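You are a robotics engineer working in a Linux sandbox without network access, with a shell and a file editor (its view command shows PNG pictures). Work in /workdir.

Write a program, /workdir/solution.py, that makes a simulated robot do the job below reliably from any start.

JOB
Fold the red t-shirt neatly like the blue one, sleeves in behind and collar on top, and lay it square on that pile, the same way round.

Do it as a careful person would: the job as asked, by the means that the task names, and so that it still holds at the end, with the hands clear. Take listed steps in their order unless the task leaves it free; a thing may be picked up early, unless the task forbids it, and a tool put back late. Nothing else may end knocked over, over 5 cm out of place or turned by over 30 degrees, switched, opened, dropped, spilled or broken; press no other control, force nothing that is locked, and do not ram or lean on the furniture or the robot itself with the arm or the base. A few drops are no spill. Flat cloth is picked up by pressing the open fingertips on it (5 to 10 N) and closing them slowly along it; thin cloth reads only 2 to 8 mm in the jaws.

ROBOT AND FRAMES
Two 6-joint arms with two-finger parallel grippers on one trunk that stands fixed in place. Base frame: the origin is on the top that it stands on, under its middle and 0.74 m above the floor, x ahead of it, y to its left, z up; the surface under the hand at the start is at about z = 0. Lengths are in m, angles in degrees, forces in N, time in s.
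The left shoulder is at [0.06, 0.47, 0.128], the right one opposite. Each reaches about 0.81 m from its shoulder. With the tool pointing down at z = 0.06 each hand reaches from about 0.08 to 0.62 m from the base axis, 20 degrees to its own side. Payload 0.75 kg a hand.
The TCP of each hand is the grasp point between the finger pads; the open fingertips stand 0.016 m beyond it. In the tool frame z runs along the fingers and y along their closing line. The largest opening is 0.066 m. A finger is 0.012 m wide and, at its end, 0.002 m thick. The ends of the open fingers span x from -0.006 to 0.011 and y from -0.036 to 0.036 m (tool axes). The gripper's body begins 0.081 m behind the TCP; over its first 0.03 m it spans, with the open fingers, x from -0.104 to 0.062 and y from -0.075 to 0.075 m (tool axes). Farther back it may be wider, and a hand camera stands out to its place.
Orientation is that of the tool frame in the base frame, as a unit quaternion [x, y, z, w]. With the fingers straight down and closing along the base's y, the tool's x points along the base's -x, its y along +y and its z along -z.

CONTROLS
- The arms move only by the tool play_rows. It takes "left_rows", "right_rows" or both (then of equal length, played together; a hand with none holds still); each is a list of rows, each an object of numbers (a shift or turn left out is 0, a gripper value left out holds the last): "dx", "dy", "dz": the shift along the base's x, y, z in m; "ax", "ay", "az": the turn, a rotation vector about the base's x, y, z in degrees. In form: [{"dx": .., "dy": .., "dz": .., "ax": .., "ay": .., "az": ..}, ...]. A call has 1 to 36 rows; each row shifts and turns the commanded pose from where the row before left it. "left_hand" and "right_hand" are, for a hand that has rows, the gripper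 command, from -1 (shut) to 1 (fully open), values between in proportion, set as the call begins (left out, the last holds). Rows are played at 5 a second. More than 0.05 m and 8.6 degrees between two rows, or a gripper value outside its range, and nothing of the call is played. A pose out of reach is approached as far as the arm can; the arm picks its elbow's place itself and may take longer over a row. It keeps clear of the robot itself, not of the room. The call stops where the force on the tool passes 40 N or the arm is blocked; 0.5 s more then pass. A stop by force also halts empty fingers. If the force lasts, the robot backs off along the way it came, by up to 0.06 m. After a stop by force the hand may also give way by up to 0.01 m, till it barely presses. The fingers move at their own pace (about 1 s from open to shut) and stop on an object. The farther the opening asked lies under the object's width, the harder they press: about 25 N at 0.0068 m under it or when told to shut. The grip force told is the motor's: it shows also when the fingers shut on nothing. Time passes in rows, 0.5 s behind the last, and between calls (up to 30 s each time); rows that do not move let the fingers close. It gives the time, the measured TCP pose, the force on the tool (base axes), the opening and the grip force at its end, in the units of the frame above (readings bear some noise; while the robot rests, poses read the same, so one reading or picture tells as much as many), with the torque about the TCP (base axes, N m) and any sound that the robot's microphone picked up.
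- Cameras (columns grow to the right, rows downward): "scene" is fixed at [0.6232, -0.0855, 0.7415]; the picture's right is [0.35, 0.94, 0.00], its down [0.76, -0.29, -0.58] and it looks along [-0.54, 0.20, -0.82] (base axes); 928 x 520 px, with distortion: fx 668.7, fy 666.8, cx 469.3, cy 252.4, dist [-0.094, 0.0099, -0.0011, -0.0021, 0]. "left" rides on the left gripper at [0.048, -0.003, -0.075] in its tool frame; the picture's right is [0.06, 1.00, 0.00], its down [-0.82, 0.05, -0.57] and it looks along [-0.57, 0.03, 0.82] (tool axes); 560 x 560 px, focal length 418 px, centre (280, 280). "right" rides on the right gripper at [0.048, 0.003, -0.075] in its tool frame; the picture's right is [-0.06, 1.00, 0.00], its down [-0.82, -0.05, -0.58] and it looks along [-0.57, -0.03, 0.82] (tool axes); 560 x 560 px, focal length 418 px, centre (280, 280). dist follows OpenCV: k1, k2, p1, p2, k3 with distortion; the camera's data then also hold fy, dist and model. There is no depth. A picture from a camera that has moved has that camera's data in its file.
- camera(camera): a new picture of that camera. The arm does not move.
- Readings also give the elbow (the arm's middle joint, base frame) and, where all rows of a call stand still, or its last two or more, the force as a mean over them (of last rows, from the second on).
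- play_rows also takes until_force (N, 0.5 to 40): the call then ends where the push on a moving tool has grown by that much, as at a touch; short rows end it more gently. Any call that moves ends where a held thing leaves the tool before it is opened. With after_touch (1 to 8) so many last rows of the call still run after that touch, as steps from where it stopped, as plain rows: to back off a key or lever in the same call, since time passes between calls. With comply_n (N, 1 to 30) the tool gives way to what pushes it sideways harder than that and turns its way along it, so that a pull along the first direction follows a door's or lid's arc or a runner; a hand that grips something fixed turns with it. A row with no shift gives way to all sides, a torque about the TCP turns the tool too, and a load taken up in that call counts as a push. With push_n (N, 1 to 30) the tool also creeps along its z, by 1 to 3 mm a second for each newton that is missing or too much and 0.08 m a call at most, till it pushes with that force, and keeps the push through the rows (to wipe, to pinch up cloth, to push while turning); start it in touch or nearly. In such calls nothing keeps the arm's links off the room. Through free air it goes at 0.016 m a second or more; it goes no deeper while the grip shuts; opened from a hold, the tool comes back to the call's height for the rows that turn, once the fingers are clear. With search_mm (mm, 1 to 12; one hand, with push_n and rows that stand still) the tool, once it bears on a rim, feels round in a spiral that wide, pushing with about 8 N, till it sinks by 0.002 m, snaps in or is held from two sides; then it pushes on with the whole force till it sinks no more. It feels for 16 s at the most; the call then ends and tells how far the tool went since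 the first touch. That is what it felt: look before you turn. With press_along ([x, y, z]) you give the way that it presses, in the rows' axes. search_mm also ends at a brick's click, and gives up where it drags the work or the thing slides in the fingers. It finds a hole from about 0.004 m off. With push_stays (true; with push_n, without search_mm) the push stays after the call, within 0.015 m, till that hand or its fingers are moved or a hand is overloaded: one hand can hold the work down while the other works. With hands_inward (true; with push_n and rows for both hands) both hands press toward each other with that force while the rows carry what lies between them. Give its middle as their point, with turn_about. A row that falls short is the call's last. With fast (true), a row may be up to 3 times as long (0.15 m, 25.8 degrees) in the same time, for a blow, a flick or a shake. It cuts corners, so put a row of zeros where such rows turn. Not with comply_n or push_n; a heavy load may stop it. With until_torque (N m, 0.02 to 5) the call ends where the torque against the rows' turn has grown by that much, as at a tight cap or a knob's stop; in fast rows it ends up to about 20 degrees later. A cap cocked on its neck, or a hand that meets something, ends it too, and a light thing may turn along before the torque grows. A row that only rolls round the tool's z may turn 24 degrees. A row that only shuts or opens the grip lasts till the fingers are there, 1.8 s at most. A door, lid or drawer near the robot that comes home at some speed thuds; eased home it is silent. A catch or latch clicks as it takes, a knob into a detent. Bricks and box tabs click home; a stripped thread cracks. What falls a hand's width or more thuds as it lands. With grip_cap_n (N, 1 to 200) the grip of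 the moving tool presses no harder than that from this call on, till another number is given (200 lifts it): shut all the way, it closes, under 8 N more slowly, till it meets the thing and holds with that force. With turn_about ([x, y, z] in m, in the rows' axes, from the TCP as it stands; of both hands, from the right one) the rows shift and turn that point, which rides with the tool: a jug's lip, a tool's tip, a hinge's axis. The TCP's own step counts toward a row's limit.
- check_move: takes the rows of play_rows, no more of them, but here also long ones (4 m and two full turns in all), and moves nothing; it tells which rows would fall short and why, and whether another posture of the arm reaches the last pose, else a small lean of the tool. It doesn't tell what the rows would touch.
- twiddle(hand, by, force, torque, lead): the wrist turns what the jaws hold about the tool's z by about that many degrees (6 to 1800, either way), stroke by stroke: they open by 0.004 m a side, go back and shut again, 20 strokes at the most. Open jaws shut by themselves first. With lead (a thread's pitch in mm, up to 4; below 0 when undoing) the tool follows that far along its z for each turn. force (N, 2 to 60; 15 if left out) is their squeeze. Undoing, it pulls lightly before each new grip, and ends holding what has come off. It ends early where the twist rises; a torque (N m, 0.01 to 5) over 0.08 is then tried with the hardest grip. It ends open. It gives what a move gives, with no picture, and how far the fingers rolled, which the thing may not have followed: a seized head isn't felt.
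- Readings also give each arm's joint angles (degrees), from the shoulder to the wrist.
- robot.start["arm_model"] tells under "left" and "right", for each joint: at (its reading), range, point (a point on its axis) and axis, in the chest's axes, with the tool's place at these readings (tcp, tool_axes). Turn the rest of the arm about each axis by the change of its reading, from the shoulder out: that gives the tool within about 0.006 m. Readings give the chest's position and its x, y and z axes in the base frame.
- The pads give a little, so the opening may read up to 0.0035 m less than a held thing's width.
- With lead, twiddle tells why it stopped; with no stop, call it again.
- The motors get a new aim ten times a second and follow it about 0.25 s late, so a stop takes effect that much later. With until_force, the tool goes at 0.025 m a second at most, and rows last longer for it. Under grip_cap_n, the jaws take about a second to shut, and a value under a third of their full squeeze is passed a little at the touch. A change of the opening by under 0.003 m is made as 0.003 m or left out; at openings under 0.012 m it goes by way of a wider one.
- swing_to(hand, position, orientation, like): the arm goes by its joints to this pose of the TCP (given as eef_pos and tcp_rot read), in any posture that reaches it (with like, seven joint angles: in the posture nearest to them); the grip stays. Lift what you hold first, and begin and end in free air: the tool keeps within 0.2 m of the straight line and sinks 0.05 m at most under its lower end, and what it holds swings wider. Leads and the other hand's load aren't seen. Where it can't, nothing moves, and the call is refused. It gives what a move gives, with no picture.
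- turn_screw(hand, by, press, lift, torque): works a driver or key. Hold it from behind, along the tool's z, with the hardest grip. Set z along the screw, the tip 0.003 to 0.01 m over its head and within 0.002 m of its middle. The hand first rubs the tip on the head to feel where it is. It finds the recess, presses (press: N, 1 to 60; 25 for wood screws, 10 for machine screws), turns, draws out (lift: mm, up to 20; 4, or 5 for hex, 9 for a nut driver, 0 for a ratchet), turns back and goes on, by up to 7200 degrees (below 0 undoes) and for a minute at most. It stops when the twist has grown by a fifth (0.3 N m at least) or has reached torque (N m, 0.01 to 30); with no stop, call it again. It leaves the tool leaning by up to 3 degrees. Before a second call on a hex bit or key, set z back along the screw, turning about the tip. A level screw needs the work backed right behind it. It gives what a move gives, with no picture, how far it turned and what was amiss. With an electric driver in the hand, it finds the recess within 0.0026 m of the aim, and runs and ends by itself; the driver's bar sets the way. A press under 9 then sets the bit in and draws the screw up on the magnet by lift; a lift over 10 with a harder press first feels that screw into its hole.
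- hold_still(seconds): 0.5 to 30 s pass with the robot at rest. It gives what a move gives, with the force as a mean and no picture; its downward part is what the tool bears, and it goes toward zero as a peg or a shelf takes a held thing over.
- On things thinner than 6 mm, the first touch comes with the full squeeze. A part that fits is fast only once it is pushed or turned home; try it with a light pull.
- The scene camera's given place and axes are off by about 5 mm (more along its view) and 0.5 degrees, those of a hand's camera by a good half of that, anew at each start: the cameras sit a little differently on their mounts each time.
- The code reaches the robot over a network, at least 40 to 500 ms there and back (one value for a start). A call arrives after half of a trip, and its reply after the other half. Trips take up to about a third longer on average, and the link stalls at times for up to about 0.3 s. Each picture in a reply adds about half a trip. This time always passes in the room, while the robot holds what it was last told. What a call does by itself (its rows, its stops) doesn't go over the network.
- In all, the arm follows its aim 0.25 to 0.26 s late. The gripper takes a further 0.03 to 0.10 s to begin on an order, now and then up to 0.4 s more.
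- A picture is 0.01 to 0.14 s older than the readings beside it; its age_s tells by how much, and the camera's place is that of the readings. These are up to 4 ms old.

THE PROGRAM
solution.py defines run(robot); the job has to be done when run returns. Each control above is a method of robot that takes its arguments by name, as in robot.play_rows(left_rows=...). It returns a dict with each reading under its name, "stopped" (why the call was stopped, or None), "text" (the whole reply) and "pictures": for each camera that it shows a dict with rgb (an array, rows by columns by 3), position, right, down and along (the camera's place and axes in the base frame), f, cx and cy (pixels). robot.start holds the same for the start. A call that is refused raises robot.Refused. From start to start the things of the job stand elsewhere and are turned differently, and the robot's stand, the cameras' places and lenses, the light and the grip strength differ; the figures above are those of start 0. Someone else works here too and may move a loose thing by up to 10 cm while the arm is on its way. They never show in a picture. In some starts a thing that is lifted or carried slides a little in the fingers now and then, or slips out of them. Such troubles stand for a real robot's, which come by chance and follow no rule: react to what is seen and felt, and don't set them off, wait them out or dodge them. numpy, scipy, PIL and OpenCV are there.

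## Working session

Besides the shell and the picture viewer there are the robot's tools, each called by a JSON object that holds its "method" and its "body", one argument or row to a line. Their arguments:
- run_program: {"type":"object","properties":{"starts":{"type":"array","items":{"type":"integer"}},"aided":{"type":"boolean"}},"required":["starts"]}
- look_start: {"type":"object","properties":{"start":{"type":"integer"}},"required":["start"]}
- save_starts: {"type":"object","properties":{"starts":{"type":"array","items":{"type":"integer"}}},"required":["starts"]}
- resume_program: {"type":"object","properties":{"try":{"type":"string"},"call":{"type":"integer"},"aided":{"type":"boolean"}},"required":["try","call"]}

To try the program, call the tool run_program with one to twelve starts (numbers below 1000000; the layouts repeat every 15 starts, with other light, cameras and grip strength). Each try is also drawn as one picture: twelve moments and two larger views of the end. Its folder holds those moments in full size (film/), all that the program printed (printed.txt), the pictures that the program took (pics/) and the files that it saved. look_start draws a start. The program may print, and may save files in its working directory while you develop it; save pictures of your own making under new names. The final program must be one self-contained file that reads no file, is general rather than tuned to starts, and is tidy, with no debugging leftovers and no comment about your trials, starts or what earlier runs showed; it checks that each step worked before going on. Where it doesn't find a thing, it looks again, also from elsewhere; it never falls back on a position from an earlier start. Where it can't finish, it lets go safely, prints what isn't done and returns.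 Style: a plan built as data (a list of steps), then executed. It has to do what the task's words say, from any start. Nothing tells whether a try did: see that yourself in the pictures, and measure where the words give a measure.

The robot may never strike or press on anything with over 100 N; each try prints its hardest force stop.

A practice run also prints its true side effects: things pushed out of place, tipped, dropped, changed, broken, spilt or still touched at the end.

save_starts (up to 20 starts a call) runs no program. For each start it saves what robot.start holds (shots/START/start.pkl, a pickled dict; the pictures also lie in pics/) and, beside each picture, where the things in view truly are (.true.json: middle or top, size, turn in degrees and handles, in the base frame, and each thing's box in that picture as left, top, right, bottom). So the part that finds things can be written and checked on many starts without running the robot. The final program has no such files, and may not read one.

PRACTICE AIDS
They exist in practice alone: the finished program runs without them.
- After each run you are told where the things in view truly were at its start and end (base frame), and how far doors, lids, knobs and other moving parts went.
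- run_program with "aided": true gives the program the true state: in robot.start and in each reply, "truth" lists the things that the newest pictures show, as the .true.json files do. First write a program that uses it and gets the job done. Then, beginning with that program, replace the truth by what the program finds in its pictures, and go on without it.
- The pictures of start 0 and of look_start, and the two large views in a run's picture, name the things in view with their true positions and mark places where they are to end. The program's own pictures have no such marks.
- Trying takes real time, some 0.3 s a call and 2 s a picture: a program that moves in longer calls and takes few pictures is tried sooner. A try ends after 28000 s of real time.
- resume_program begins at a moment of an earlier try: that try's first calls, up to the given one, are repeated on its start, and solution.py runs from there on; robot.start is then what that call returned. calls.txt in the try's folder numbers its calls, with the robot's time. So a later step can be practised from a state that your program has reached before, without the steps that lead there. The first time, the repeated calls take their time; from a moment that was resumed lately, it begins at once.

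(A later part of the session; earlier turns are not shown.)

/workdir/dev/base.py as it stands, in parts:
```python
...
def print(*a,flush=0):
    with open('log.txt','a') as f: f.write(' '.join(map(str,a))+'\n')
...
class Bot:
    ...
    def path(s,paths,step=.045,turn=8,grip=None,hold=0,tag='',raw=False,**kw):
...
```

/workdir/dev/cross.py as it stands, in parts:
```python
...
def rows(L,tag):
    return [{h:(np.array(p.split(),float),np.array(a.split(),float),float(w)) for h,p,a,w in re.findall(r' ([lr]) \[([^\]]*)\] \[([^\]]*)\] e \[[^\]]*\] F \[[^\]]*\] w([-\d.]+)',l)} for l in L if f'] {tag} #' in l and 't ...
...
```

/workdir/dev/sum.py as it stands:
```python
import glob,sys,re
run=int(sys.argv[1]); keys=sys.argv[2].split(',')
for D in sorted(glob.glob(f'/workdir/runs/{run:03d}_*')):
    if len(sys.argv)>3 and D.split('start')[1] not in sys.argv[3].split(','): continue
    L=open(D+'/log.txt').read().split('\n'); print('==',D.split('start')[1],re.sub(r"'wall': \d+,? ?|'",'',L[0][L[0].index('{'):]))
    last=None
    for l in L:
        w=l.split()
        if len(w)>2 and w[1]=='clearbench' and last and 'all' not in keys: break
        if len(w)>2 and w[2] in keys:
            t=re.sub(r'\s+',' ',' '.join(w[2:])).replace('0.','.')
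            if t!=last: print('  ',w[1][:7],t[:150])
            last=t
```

View /workdir/pics/m.png

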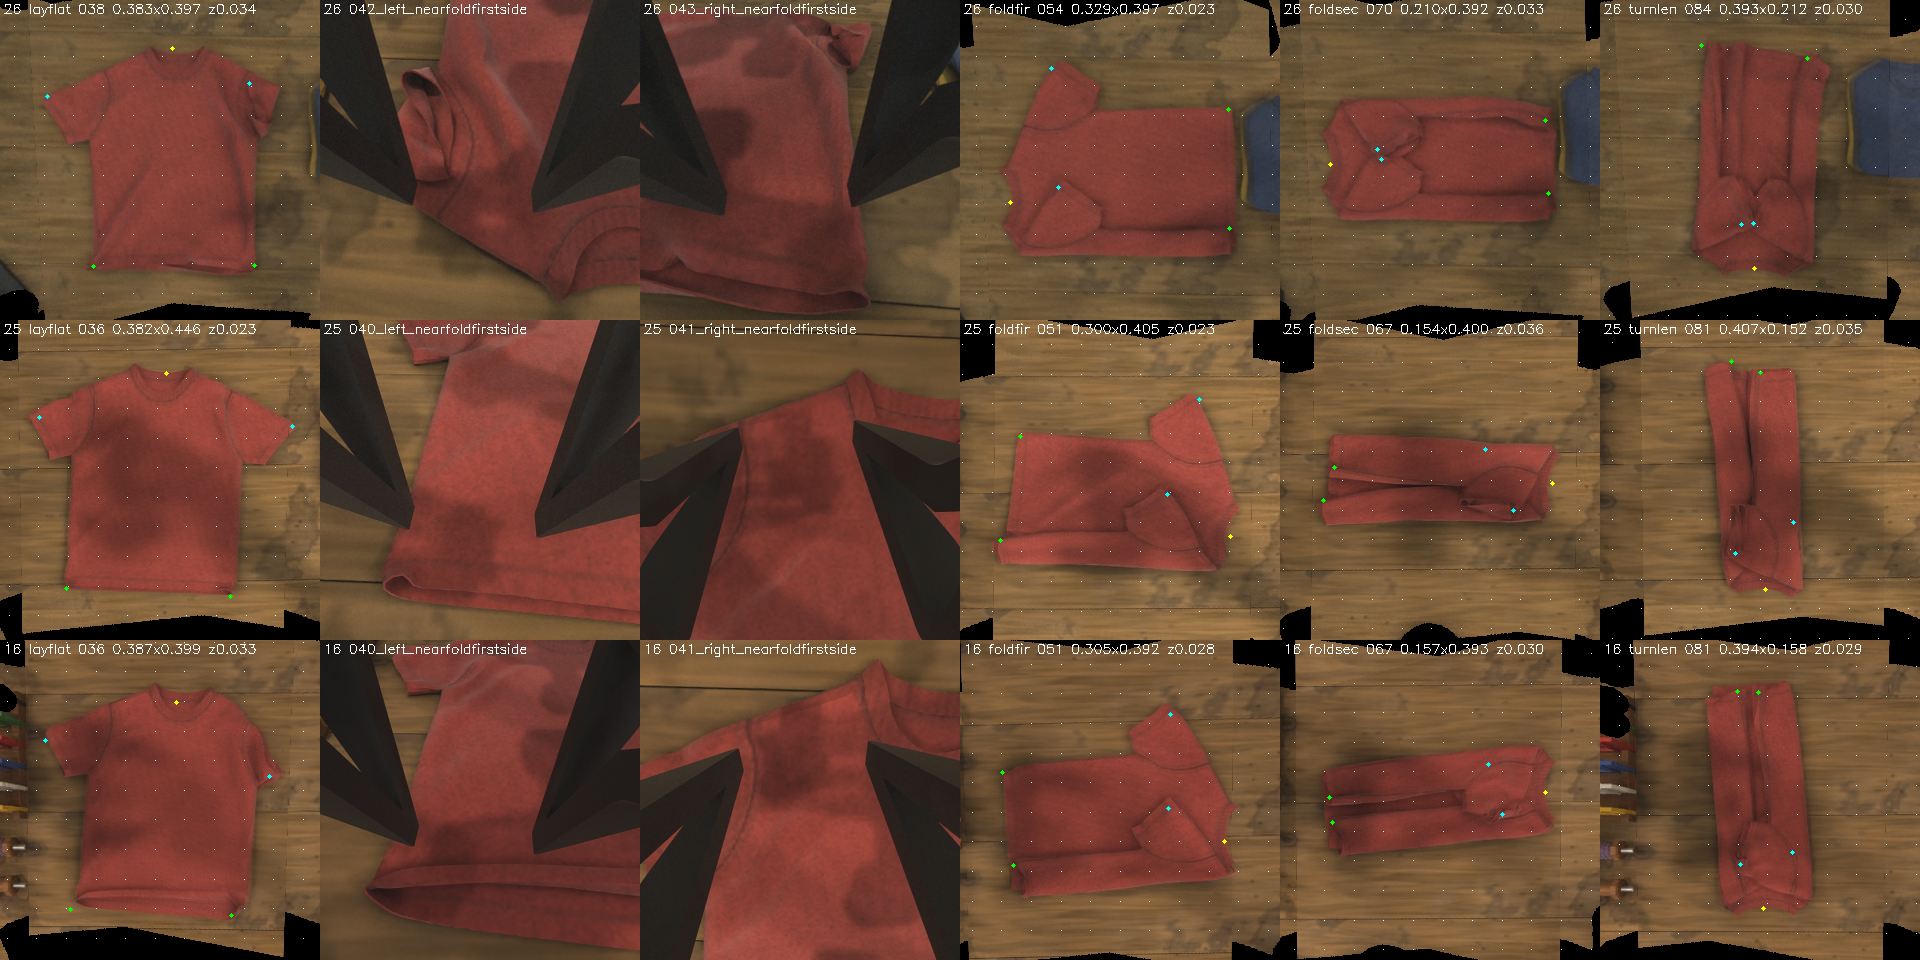

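```bash
cd /workdir && for d in runs/017_*; do echo -n "${d##*start} $(head -1 $d/log.txt | grep -o 'slack0') "; grep -E "(spread|layflat) hem" $d/log.txt | sed -E 's/.*\] \[[^]]*\] ([0-9.]+) ([0-9.]+) .*/\1 \2/' | tr '\n' '|'; grep "layflat front" $d/log.txt | cut -d' ' -f4-; done; python3 dev/sum.py 14 side1 | grep -o "== ..\|waist.*" | paste - - ; cat dev/land.py; cd dev; python3 land.py 17; python3 cross.py 17
```

```text
15  0.003 0.293|0.003 0.293|0.002 0.286|skew -0.008 (0.037 0.028)
16 slack0 0.008 0.290|0.008 0.290|0.003 0.286|skew 0.000 (0.035 0.049)
17  0.006 0.290|0.006 0.290|0.002 0.289|skew 0.006 (0.032 0.035)
18 slack0 0.002 0.290|0.002 0.290|0.003 0.287|skew -0.011 (0.036 0.033)
19 slack0 0.006 0.292|0.006 0.292|0.003 0.289|skew -0.011 (0.041 0.032)
21  0.002 0.292|0.002 0.292|0.002 0.290|skew -0.010 (0.038 0.037)
22 slack0 0.003 0.287|0.003 0.287|0.004 0.290|skew -0.011 (0.035 0.031)
23  0.000 0.294|0.000 0.294|0.002 0.289|skew 0.001 (0.033 0.048)
25 slack0 0.004 0.289|0.004 0.289|0.002 0.287|skew -0.005 (0.036 0.033)
26  0.003 0.291|0.003 0.291|0.005 0.268|skew 0.013 (0.028 0.034)
27 slack0 0.003 0.290|0.003 0.290|0.002 0.288|skew 0.000 (0.040 0.031)
29  0.003 0.289|0.003 0.289|0.002 0.285|skew -0.007 (0.035 0.037)
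== 15	waist .065 neck .096 taper -.326
== 16	waist .081 neck .082 taper -.026
== 17	waist .086 neck .101 taper -.057
== 18	waist .089 neck .095 taper -.017
== 19	waist .087 neck .095 taper -.118
== 21	waist .078 neck .055 taper .007
== 22	waist .080 neck .084 taper -.019
== 23	waist .088 neck .093 taper -.033
== 25	waist .092 neck .082 taper .004
== 26	waist .111 neck .104 taper -.026
== 27	waist .079 neck .089 taper -.044
== 29	waist .080 neck .084 taper -.004
from cross import *
for D in sorted(glob.glob('/workdir/runs/%03d_*'%int(sys.argv[1]))):
    L=open(D+'/log.txt').read().split('\n')
    A=[r for r in rows(L,'layonpile') if len(r)==2]; I=[i for i,r in enumerate(A) if r['l'][2]<15]
    if not I: continue
    hd=lambda r:np.degrees(np.arctan2(-(r['l'][0]-r['r'][0])[0],(r['l'][0]-r['r'][0])[1]))
    N=[float(l[l.index('neat'):].split(']')[1].split()[0]) for l in L if '] layonpile neat' in l]
    P=[l for l in L if 'fetchpile pile (' in l][-1]; u=np.array(re.findall(r'\[([^\]]*)\]',P)[2].split(),float)
    print(D[-2:],'before %.0f pile %.0f after %.0f |'%(N[0],np.degrees(np.arctan2(u[1],u[0])),N[-1]),' | '.join('h%.0f z%d,%d'%(hd(r),r['l'][0][2]*1000,r['r'][0][2]*1000) for r in A[I[0]:I[-1]+3]),A[I[-1]]['l'][1],A[I[-1]]['r'][1],A[I[-1]]['l'][2],A[I[-1]]['r'][2])
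15 before -2 pile 6 after 10 | h-4 z9,15 | h-3 z11,16 | h0 z59,60 | h6 z135,137 | h6 z131,135 | h4 z125,118 | h7 z101,89 | h4 z56,63 | h5 z55,62 | h5 z118,135 [-85.  23. -31.] [95. 14. 24.] 6.1 5.7
16 before 0 pile 3 after 0 | h-2 z8,7 | h-1 z9,13 | h3 z61,65 | h3 z133,135 | h3 z131,134 | h1 z124,121 | h4 z89,88 | h3 z67,61 | h2 z65,58 | h1 z130,133 [-87.  22. -34.] [93. 16. 30.] 5.3 5.8
17 before -4 pile 3 after 2 | h-6 z12,12 | h-6 z14,17 | h-0 z54,61 | h1 z133,134 | h2 z132,132 | h3 z122,123 | h3 z89,88 | h2 z69,60 | h1 z68,58 | h2 z130,132 [-87.  22. -32.] [92. 19. 27.] 5.0 5.8
18 before -1 pile 5 after 4 | h-4 z10,8 | h-2 z13,13 | h4 z57,66 | h6 z133,136 | h5 z131,130 | h3 z126,124 | h5 z92,89 | h5 z66,60 | h5 z63,60 | h3 z126,130 [-85.  23. -30.] [95. 16. 26.] 4.7 6.0
19 before -6 pile 8 after 8 | h-9 z5,11 | h-7 z7,15 | h-1 z63,63 | h7 z135,135 | h8 z132,132 | h7 z123,124 | h8 z99,87 | h9 z59,59 | h8 z56,54 | h10 z117,129 [-82.  25. -30.] [98. 13. 23.] 5.3 6.3
21 before 0 pile 4 after -2 | h1 z8,8 | h-0 z10,10 | h2 z62,65 | h3 z135,135 | h4 z131,131 | h4 z123,123 | h5 z92,87 | h3 z62,64 | h3 z61,63 | h1 z126,131 [-86.  22. -29.] [94. 19. 31.] 6.0 7.5
22 before -0 pile -4 after -7 | h-1 z13,6 | h-2 z15,14 | h1 z54,66 | h-4 z133,135 | h-4 z131,133 | h-5 z122,120 | h-5 z89,88 | h-5 z59,60 | h-6 z59,55 | h-4 z133,132 [-94.  18. -34.] [86. 22. 29.] 6.4 5.6
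23 before -2 pile 1 after -0 | h-2 z14,9 | h-4 z14,13 | h2 z54,65 | h1 z134,135 | h1 z131,131 | h1 z123,124 | h1 z89,88 | h1 z58,62 | h1 z58,61 | h1 z131,131 [-89.  21. -33.] [91. 16. 28.] 6.3 6.7
25 before -4 pile 3 after -4 | h-4 z0,6 | h-3 z6,13 | h-2 z66,66 | h3 z135,136 | h2 z132,131 | h4 z124,124 | h3 z92,89 | h3 z67,62 | h1 z64,57 | h1 z126,133 [-87.  22. -34.] [92. 16. 30.] 4.0 5.5
26 before -5 pile 12 after 16 | h-3 z9,11 | h-3 z15,13 | h-1 z64,59 | h12 z135,135 | h12 z131,132 | h11 z123,124 | h12 z93,89 | h12 z57,58 | h12 z56,58 | h12 z127,133 [-78.  24. -15.] [102.  16.  23.] 5.1 7.3
27 before -6 pile 4 after 5 | h-6 z10,8 | h-6 z11,14 | h-1 z58,66 | h4 z134,136 | h4 z131,133 | h4 z123,122 | h3 z95,87 | h4 z63,60 | h4 z63,60 | h3 z125,131 [-86.  23. -33.] [94. 14. 29.] 5.3 5.9
29 before -5 pile 1 after -4 | h-7 z10,2 | h-7 z12,13 | h-1 z61,66 | h1 z134,135 | h1 z132,132 | h2 z122,122 | h1 z90,87 | h2 z67,62 | h0 z65,57 | h1 z129,131 [-88.  21. -30.] [91. 19. 29.] 6.2 6.2
15 chart-true [-6. -4.] depth 21  release-hem -21  neck-release 17  hemmoved -10  neck-hem 6 -> -3  travel 314 len 357 w 4.4 4.6
16 chart-true [-4.  3.] depth 15  release-hem -20  neck-release 20  hemmoved -24  neck-hem 24 -> 27  travel 329 len 365 w 3.1 4.9
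17 chart-true [-10.  -2.] depth 17  release-hem -25  neck-release -1  hemmoved -14  neck-hem -12 -> 11  travel 330 len 373 w 2.7 2.2
18 chart-true [-10.  -1.] depth 16  release-hem -30  neck-release 40  hemmoved -19  neck-hem 29 -> 21  travel 322 len 369 w 3.7 3.5
19 chart-true [-8.  3.] depth 21  release-hem -22  neck-release 15  hemmoved -16  neck-hem 9 -> 18  travel 322 len 367 w 4.0 5.6
21 chart-true [-2. -3.] depth 27  release-hem -18  neck-release 30  hemmoved -19  neck-hem 31 -> 23  travel 319 len 365 w 3.9 4.5
22 chart-true [-3. -1.] depth 23  release-hem -26  neck-release 20  hemmoved -20  neck-hem 15 -> 11  travel 318 len 368 w 3.7 2.3
23 chart-true [-10.   0.] depth 13  release-hem -20  neck-release 13  hemmoved -20  neck-hem 13 -> 13  travel 329 len 364 w 3.7 3.7
25 chart-true [-3.  4.] depth 15  release-hem -51  neck-release -329  hemmoved -11  neck-hem -369 -> 15  travel 307 len 375 w 1.8 3.5
26 chart-true [-2. -0.] depth 34  release-hem -27  neck-release 42  hemmoved -9  neck-hem 24 -> 30  travel 304 len 366 w 3.7 4.2
27 chart-true [-9. -2.] depth 21  release-hem -23  neck-release 21  hemmoved -24  neck-hem 22 -> 18  travel 316 len 362 w 2.3 4.0
29 chart-true [-4.  3.] depth 20  release-hem -25  neck-release 43  hemmoved -22  neck-hem 40 -> 34  travel 321 len 367 w 3.1 3.7
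```

```bash
cd /workdir && for s in 26 18; do echo == $s; grep "survey room" runs/017_start$s/log.txt;  grep "spread.*truth" runs/017_start$s/log.txt | tail -1 | cut -c130-330; grep "spread hem" runs/017_start$s/log.txt | cut -c1-80; grep "layflat #" runs/017_start$s/log.txt | grep -v truth | sed -n '3,10p' | cut -c15-200; done; cd dev; python3 top.py 4 400 .27 17:26:spread,=nearlayflat@0_2,layflat 14:26:spread,=nearlayflat@0_2,layflat
```

```text
== 26
[22] survey room (-0.112 0.542) [0.34  0.138]
, 'top_z': 0.027, 'own_corners': [[0.462, 0.274, 0.002], [0.446, -0.018, 0.004], [0.198, -0.085, 0.019], [0.212, 0.351, 0.006]], 'lies_open': 0.72, 'neck': [0.28, 0.13, 0.006]}
[254] spread hem [0.461 0.131] [ 0.998 -0.057] 0.003 0.291 (([0.097 0.995] 0.004
#29 t52 l [0.456 0.251 0.011] [-93   0 -12] e [-1  0  1] F [ 0 -1  2] w48.0 r [ 0.443 -0.008  0.009] [87  1 12] e [ 0 -3 -1] F [0 1 2] w48.0 
#30 t54 l [0.457 0.251 0.005] [-93   0 -12] e [ 1  0 -6] F [0 1 7] w48.2 r [ 0.443 -0.006  0.007] [87  1 12] e [ 1  1 -2] F [3 1 9] w48.2 
#31 t55 l [0.457 0.251 0.005] [-93  -1 -12] e [0 0 0] F [0 0 8] w48.2 r [ 0.443 -0.006  0.007] [87  1 12] e [0 0 0] F [1 0 8] w48.0 
#32 t56 l [0.457 0.251 0.004] [-93   0 -12] e [ 1  0 -1] F [-1 -1  6] w2.2 r [ 0.439 -0.005  0.006] [88  0 12] e [-5  2 -1] F [-3 -4  5] w2.2 
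#33 t60 l [0.55  0.266 0.381] [-90  31 -23] e [ 0  0 -4] F [2 0 2] w2.0 r [0.552 0.013 0.371] [90 45 54] e [  2   2 -14] F [-8 -6 -4] w2.0 
#34 t64 l [0.161 0.265 0.014] [-91  22   7] e [ 2 -1  6] F [ 0 -1  1] w2.0 r [0.159 0.008 0.023] [90 22 11] e [ 1 -3 15] F [1 0 2] w2.0 
#35 t65 l [0.161 0.266 0.013] [-91  23   7] e [ 1  1 -1] F [-1  0  1] w20.0 r [0.16  0.007 0.022] [90 22 11] e [ 0  0 -1] F [-1  0  2] w20.0 
#36 t67 l [0.111 0.273 0.087] [-90  23   8] e [ 0  7 -5] F [ 0  0 -2] w20.0 r [0.107 0.004 0.084] [90 -6  9] e [ -3  -3 -18] F [ 0  0 -2] w20.0 
== 18
[16] survey room (-0.504 0.146) [ 0.34  -0.109]
'top_z': 0.028, 'own_corners': [[0.47, 0.037, 0.002], [0.461, -0.256, 0.002], [0.208, -0.325, 0.015], [0.212, 0.106, 0.005]], 'lies_open': 0.72, 'neck': [0.297, -0.112, 0.006]}
[232] spread hem [ 0.466 -0.105] [ 0.999 -0.044] 0.002 0.290 (([0.036 0.999] 0.0
#28 t48 l [0.46  0.019 0.008] [-93  -1 -15] e [ 0 -2 -2] F [ 1 -1  2] w48.0 r [ 0.449 -0.237  0.01 ] [87  1 12] e [0 0 0] F [0 1 2] w48.0 
#29 t50 l [0.46  0.019 0.003] [-93   0 -15] e [ 0 -1 -5] F [1 0 5] w48.0 r [ 0.449 -0.236  0.003] [87  1 12] e [ 0  0 -7] F [0 0 5] w48.0 
#30 t51 l [0.46  0.018 0.003] [-93   0 -15] e [0 0 0] F [2 0 8] w48.0 r [ 0.45  -0.236  0.003] [87  1 12] e [0 0 0] F [ 0 -1  9] w48.3 
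#31 t53 l [0.457 0.013 0.003] [-93  -1 -16] e [-3 -5  0] F [ 2 -2  9] w3.7 r [ 0.45  -0.235  0.003] [87  1 13] e [0 1 0] F [0 0 7] w3.5 
#32 t57 l [0.547 0.021 0.367] [-90  41 -48] e [ -2  -3 -17] F [-6  5 -5] w3.5 r [ 0.549 -0.241  0.376] [90 32 25] e [-1  0 -9] F [0 0 1] w3.5 
#33 t60 l [0.158 0.025 0.026] [-91  28 -11] e [-1  2 17] F [ 0 -1  1] w3.5 r [ 0.161 -0.241  0.018] [90 26  1] e [ 3  0 10] F [1 2 1] w3.5 
#34 t62 l [0.158 0.027 0.024] [-91  28 -11] e [ 1  2 -2] F [ 0 -1  0] w20.5 r [ 0.16  -0.247  0.015] [90 26 -1] e [-1 -5 -4] F [-1 -3 -1] w20.5 
#35 t63 l [0.11  0.032 0.09 ] [-90   2  -9] e [  2   4 -14] F [-1  0 -2] w20.5 r [ 0.111 -0.25   0.087] [90 27 -2] e [ 1 -4 -8] F [ 0  0 -3] w20.5 
```

View /workdir/pics/m.png

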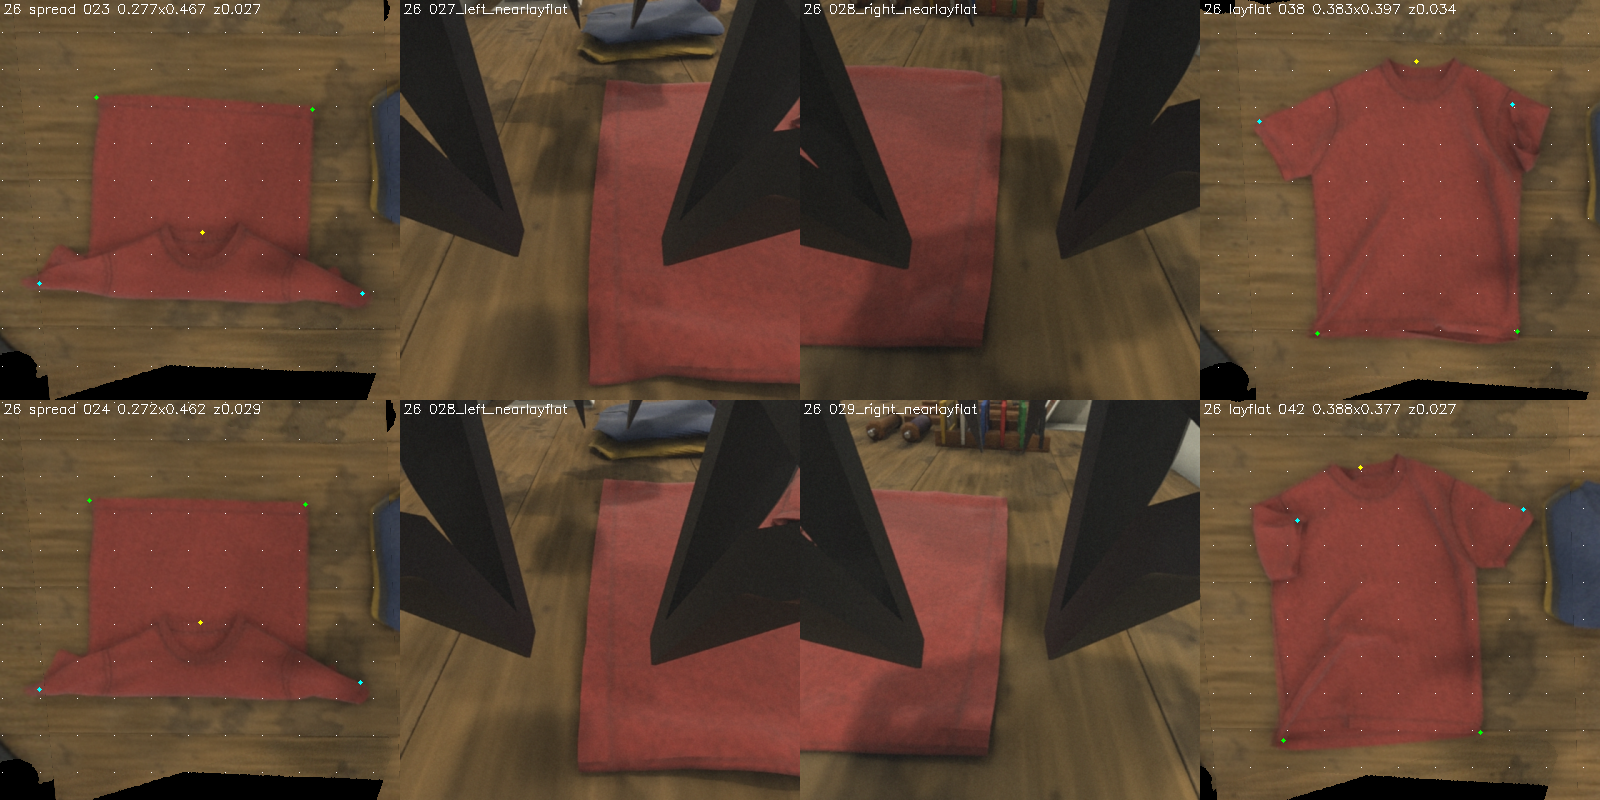

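```bash
cd /workdir && cat > dev/pw2.py <<'E'
import sys; sys.path.insert(0,'/workdir/dev')
from cross import *
for run in sys.argv[1:]:
 for D in sorted(glob.glob('/workdir/runs/%03d_*'%int(run))):
    L=open(D+'/log.txt').read().split('\n'); o=[]
    for tag in ('spread','layflat','foldfirstside','foldsecondside','foldacross','layonpile'):
        A=[r for r in rows(L,tag) if len(r)==2]
        o.append(tag[:3]+tag[4]+' '+' ; '.join('%.1f %.1f'%(b['l'][2],b['r'][2]) for a,b in zip(A,A[1:]) if a['l'][2]>15>b['l'][2]))
    print(D.split('start')[1],' | '.join(o))
E
python3 dev/pw2.py 14 17; grep "foldacross #" runs/017_start25/log.txt | grep -v truth | cut -c18-190 | head -16
```

```text
15 spra 3.4 2.3 | layl 3.2 2.3 | folf 4.7 4.4 | fols 4.7 8.4 | fola 6.8 6.8 | layn 5.9 2.7
16 spra 3.1 1.5 | layl 3.1 2.7 | folf 3.2 3.7 | fols 2.7 2.2 | fola 3.9 3.7 | layn 5.3 5.1
17 spra 3.2 2.7 | layl 3.4 3.0 | folf 3.5 4.5 | fols 3.5 4.3 | fola 2.9 3.8 | layn 6.2 6.9
18 spra 3.5 4.3 | layl 3.0 3.5 | folf 4.3 4.5 | fols 2.7 7.0 | fola 5.0 4.5 | layn 5.7 6.3
19 spra 3.2 5.0 | layl 2.9 2.9 | folf 3.2 4.5 | fols 2.5 4.8 | fola 3.9 3.2 | layn 5.8 6.1
21 spra 3.3 2.4 | layl 3.0 3.6 | folf 3.9 4.2 | fols 2.7 2.4 | fola 3.6 5.1 | layn 6.6 7.8
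22 spra 3.2 5.2 | layl 3.6 2.7 | folf 4.5 3.9 | fols 2.7 6.3 | fola 3.9 4.5 | layn 6.4 7.0
23 spra 4.1 3.0 | layl 3.7 3.0 | folf 4.4 4.4 | fols 3.3 4.8 | fola 3.3 4.4 | layn 5.2 5.9
25 spra 1.8 6.7 | layl 3.2 3.0 | folf 4.0 3.7 | fols 3.2 3.7 | fola 3.2 4.0 | layn 5.5 6.0
26 spra 3.3 2.2 ; 2.2 2.6 ; 3.1 2.0 | layl 2.2 2.4 ; 2.0 2.0 | folf 4.0 3.5 ; 4.2 4.4 | fols 5.5 2.9 ; 3.5 2.9 | fola 3.1 4.0 | layn 
27 spra 4.6 3.0 | layl 3.3 2.3 | folf 4.0 4.0 | fols 6.6 3.6 | fola 4.6 5.0 | layn 5.6 6.3
29 spra 3.7 5.9 | layl 3.4 2.8 | folf 4.3 4.3 | fols 2.8 3.7 | fola 5.6 4.7 | layn 6.5 7.7
15 spra 3.4 2.3 | layl 3.8 2.9 | folf 3.4 3.6 | fols 3.4 3.4 | fola 4.7 4.4 | layn 6.7 6.5
16 spra 3.1 2.7 | layl 3.2 3.2 | folf 4.1 4.1 | fols 2.9 3.2 | fola 6.3 5.3 | layn 5.6 6.1
17 spra 3.2 2.2 | layl 3.0 3.5 | folf 3.8 3.5 | fols 2.9 5.1 | fola 2.9 2.6 | layn 5.8 7.0
18 spra 3.5 3.5 | layl 3.7 3.5 | folf 5.3 3.7 | fols 2.7 4.5 | fola 4.3 3.7 | layn 5.5 6.7
19 spra 2.9 4.6 | layl 3.4 2.7 | folf 4.0 4.6 | fols 2.5 4.0 | fola 4.2 5.8 | layn 5.3 6.9
21 spra 3.3 2.4 | layl 3.9 2.4 | folf 4.2 3.6 | fols 3.9 2.4 | fola 3.9 4.5 | layn 6.6 8.4
22 spra 3.2 6.0 | layl 3.7 2.9 | folf 4.5 3.7 | fols 3.0 4.2 | fola 4.0 2.4 | layn 6.6 6.2
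23 spra 3.3 3.0 | layl 3.0 3.3 | folf 4.1 4.1 | fols 2.6 3.7 | fola 4.1 5.9 | layn 6.7 7.0
25 spra 1.8 2.2 | layl 3.5 3.0 | folf 4.0 3.7 | fols 3.0 2.7 | fola 0.0 7.0 ; 1.8 6.0 | layn 4.5 5.7
26 spra 3.1 3.5 | layl 2.2 2.2 | folf 3.7 4.0 | fols 2.0 2.2 | fola 3.7 7.0 | layn 5.5 7.5
27 spra 4.3 3.3 | layl 4.0 3.0 | folf 4.3 4.3 | fols 2.3 5.3 | fola 4.3 8.3 | layn 5.3 6.3
29 spra 3.7 3.4 | layl 3.1 2.5 | folf 5.0 4.3 | fols 2.2 4.0 | fola 3.1 3.7 | layn 6.8 6.5
#83 t159 l [0.142 0.058 0.168] [-91  -2 -28] e [-4  6  8] F [0 0 2] w46.0 r [ 0.151 -0.07   0.174] [93 -3 27] e [-2 -9 15] F [1 0 1] w46.0 
#84 t160 l [0.145 0.049 0.06 ] [-92  -1 -30] e [-1 -2  0] F [ 0 -1  2] w46.0 r [ 0.153 -0.06   0.059] [94 -2 30] e [ 0  1 -1] F [0 0 2] w46.0 
#87 t162 l [0.144 0.051 0.009] [-92  -1 -30] e [-3  0 -1] F [ 0 -2  3] w46.0 r [ 0.152 -0.059  0.01 ] [94 -2 30] e [-1  2  0] F [0 0 3] w46.0 
#88 t163 l [0.144 0.051 0.007] [-91  -1 -31] e [ 0  0 -3] F [-2 11 18] w45.5 r [ 0.153 -0.057  0.008] [94 -2 31] e [ 1  2 -2] F [0 0 8] w46.0 
#89 t164 l [0.143 0.051 0.007] [-92  -1 -30] e [-1  0  0] F [0 0 2] w46.0 r [ 0.153 -0.057  0.008] [94 -2 31] e [0 0 0] F [ 0 -1  8] w46.0 
#90 t170 l [0.143 0.053 0.006] [-92  -1 -30] e [ 0  1 -1] F [-1  0  1] w0.0 r [ 0.155 -0.056  0.008] [93 -1 31] e [2 1 0] F [1 0 7] w7.0 
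#91 t172 l [0.142 0.053 0.007] [-92  -1 -30] e [-1  0  1] F [-1  1  2] w45.7 r [ 0.155 -0.056  0.008] [94 -1 31] e [1 0 0] F [ 0 -1  2] w45.5 
#92 t173 l [0.142 0.057 0.071] [-92  -2 -28] e [ -1   4 -15] F [ 0  0 -3] w45.7 r [ 0.15  -0.063  0.071] [93 -2 29] e [ -5  -6 -17] F [ 0  0 -4] w45.7 
#93 t174 l [0.142 0.057 0.072] [-92  -2 -28] e [0 0 0] F [ 0  0 -3] w65.8 r [ 0.15  -0.063  0.072] [93 -2 29] e [0 0 1] F [ 0  0 -4] w65.8 
#94 t175 l [0.143 0.053 0.15 ] [-92  -2 -29] e [ 1 -4  0] F [ 0 -1 -3] w65.8 r [ 0.15  -0.063  0.146] [93 -2 29] e [ 0  0 -4] F [-1  0 -3] w65.8 
#95 t179 l [0.281 0.116 0.485] [ 82   5 -63] e [ 5 -2 11] F [-3  2 -3] w65.8 r [ 0.262 -0.101  0.482] [-82   5  63] e [2 7 8] F [-3 -2 -5] w65.8 
#98 t185 l [0.147 0.052 0.163] [-91  -1 -28] e [-1  0  3] F [0 0 2] w45.7 r [ 0.157 -0.066  0.168] [93 -2 28] e [ 2 -5  9] F [-1  0  2] w45.7 
#99 t186 l [0.146 0.053 0.063] [-92  -1 -30] e [-2  2  3] F [1 0 2] w45.7 r [ 0.156 -0.061  0.06 ] [94 -2 30] e [1 0 0] F [0 0 2] w45.7 
#102 t188 l [0.146 0.051 0.01 ] [-92  -1 -30] e [-3 -1  0] F [ 0 -1  2] w45.7 r [ 0.153 -0.058  0.01 ] [94 -2 30] e [-2  2  0] F [0 0 2] w45.7 
#103 t189 l [0.146 0.05  0.007] [-92  -1 -31] e [ 1 -1 -4] F [-3 11 16] w45.2 r [ 0.154 -0.055  0.008] [94 -2 31] e [ 1  3 -2] F [ 0 -2 10] w45.5 
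#104 t190 l [0.146 0.05  0.007] [-93  -1 -31] e [0 0 0] F [-1 -1  4] w45.5 r [ 0.154 -0.055  0.008] [94 -2 31] e [0 0 0] F [ 0 -1  8] w45.5 
```

```bash
cd /workdir/dev && python3 top.py 6 320 .14 17::=nearreturnpile@0
```

```text
(no output)
```

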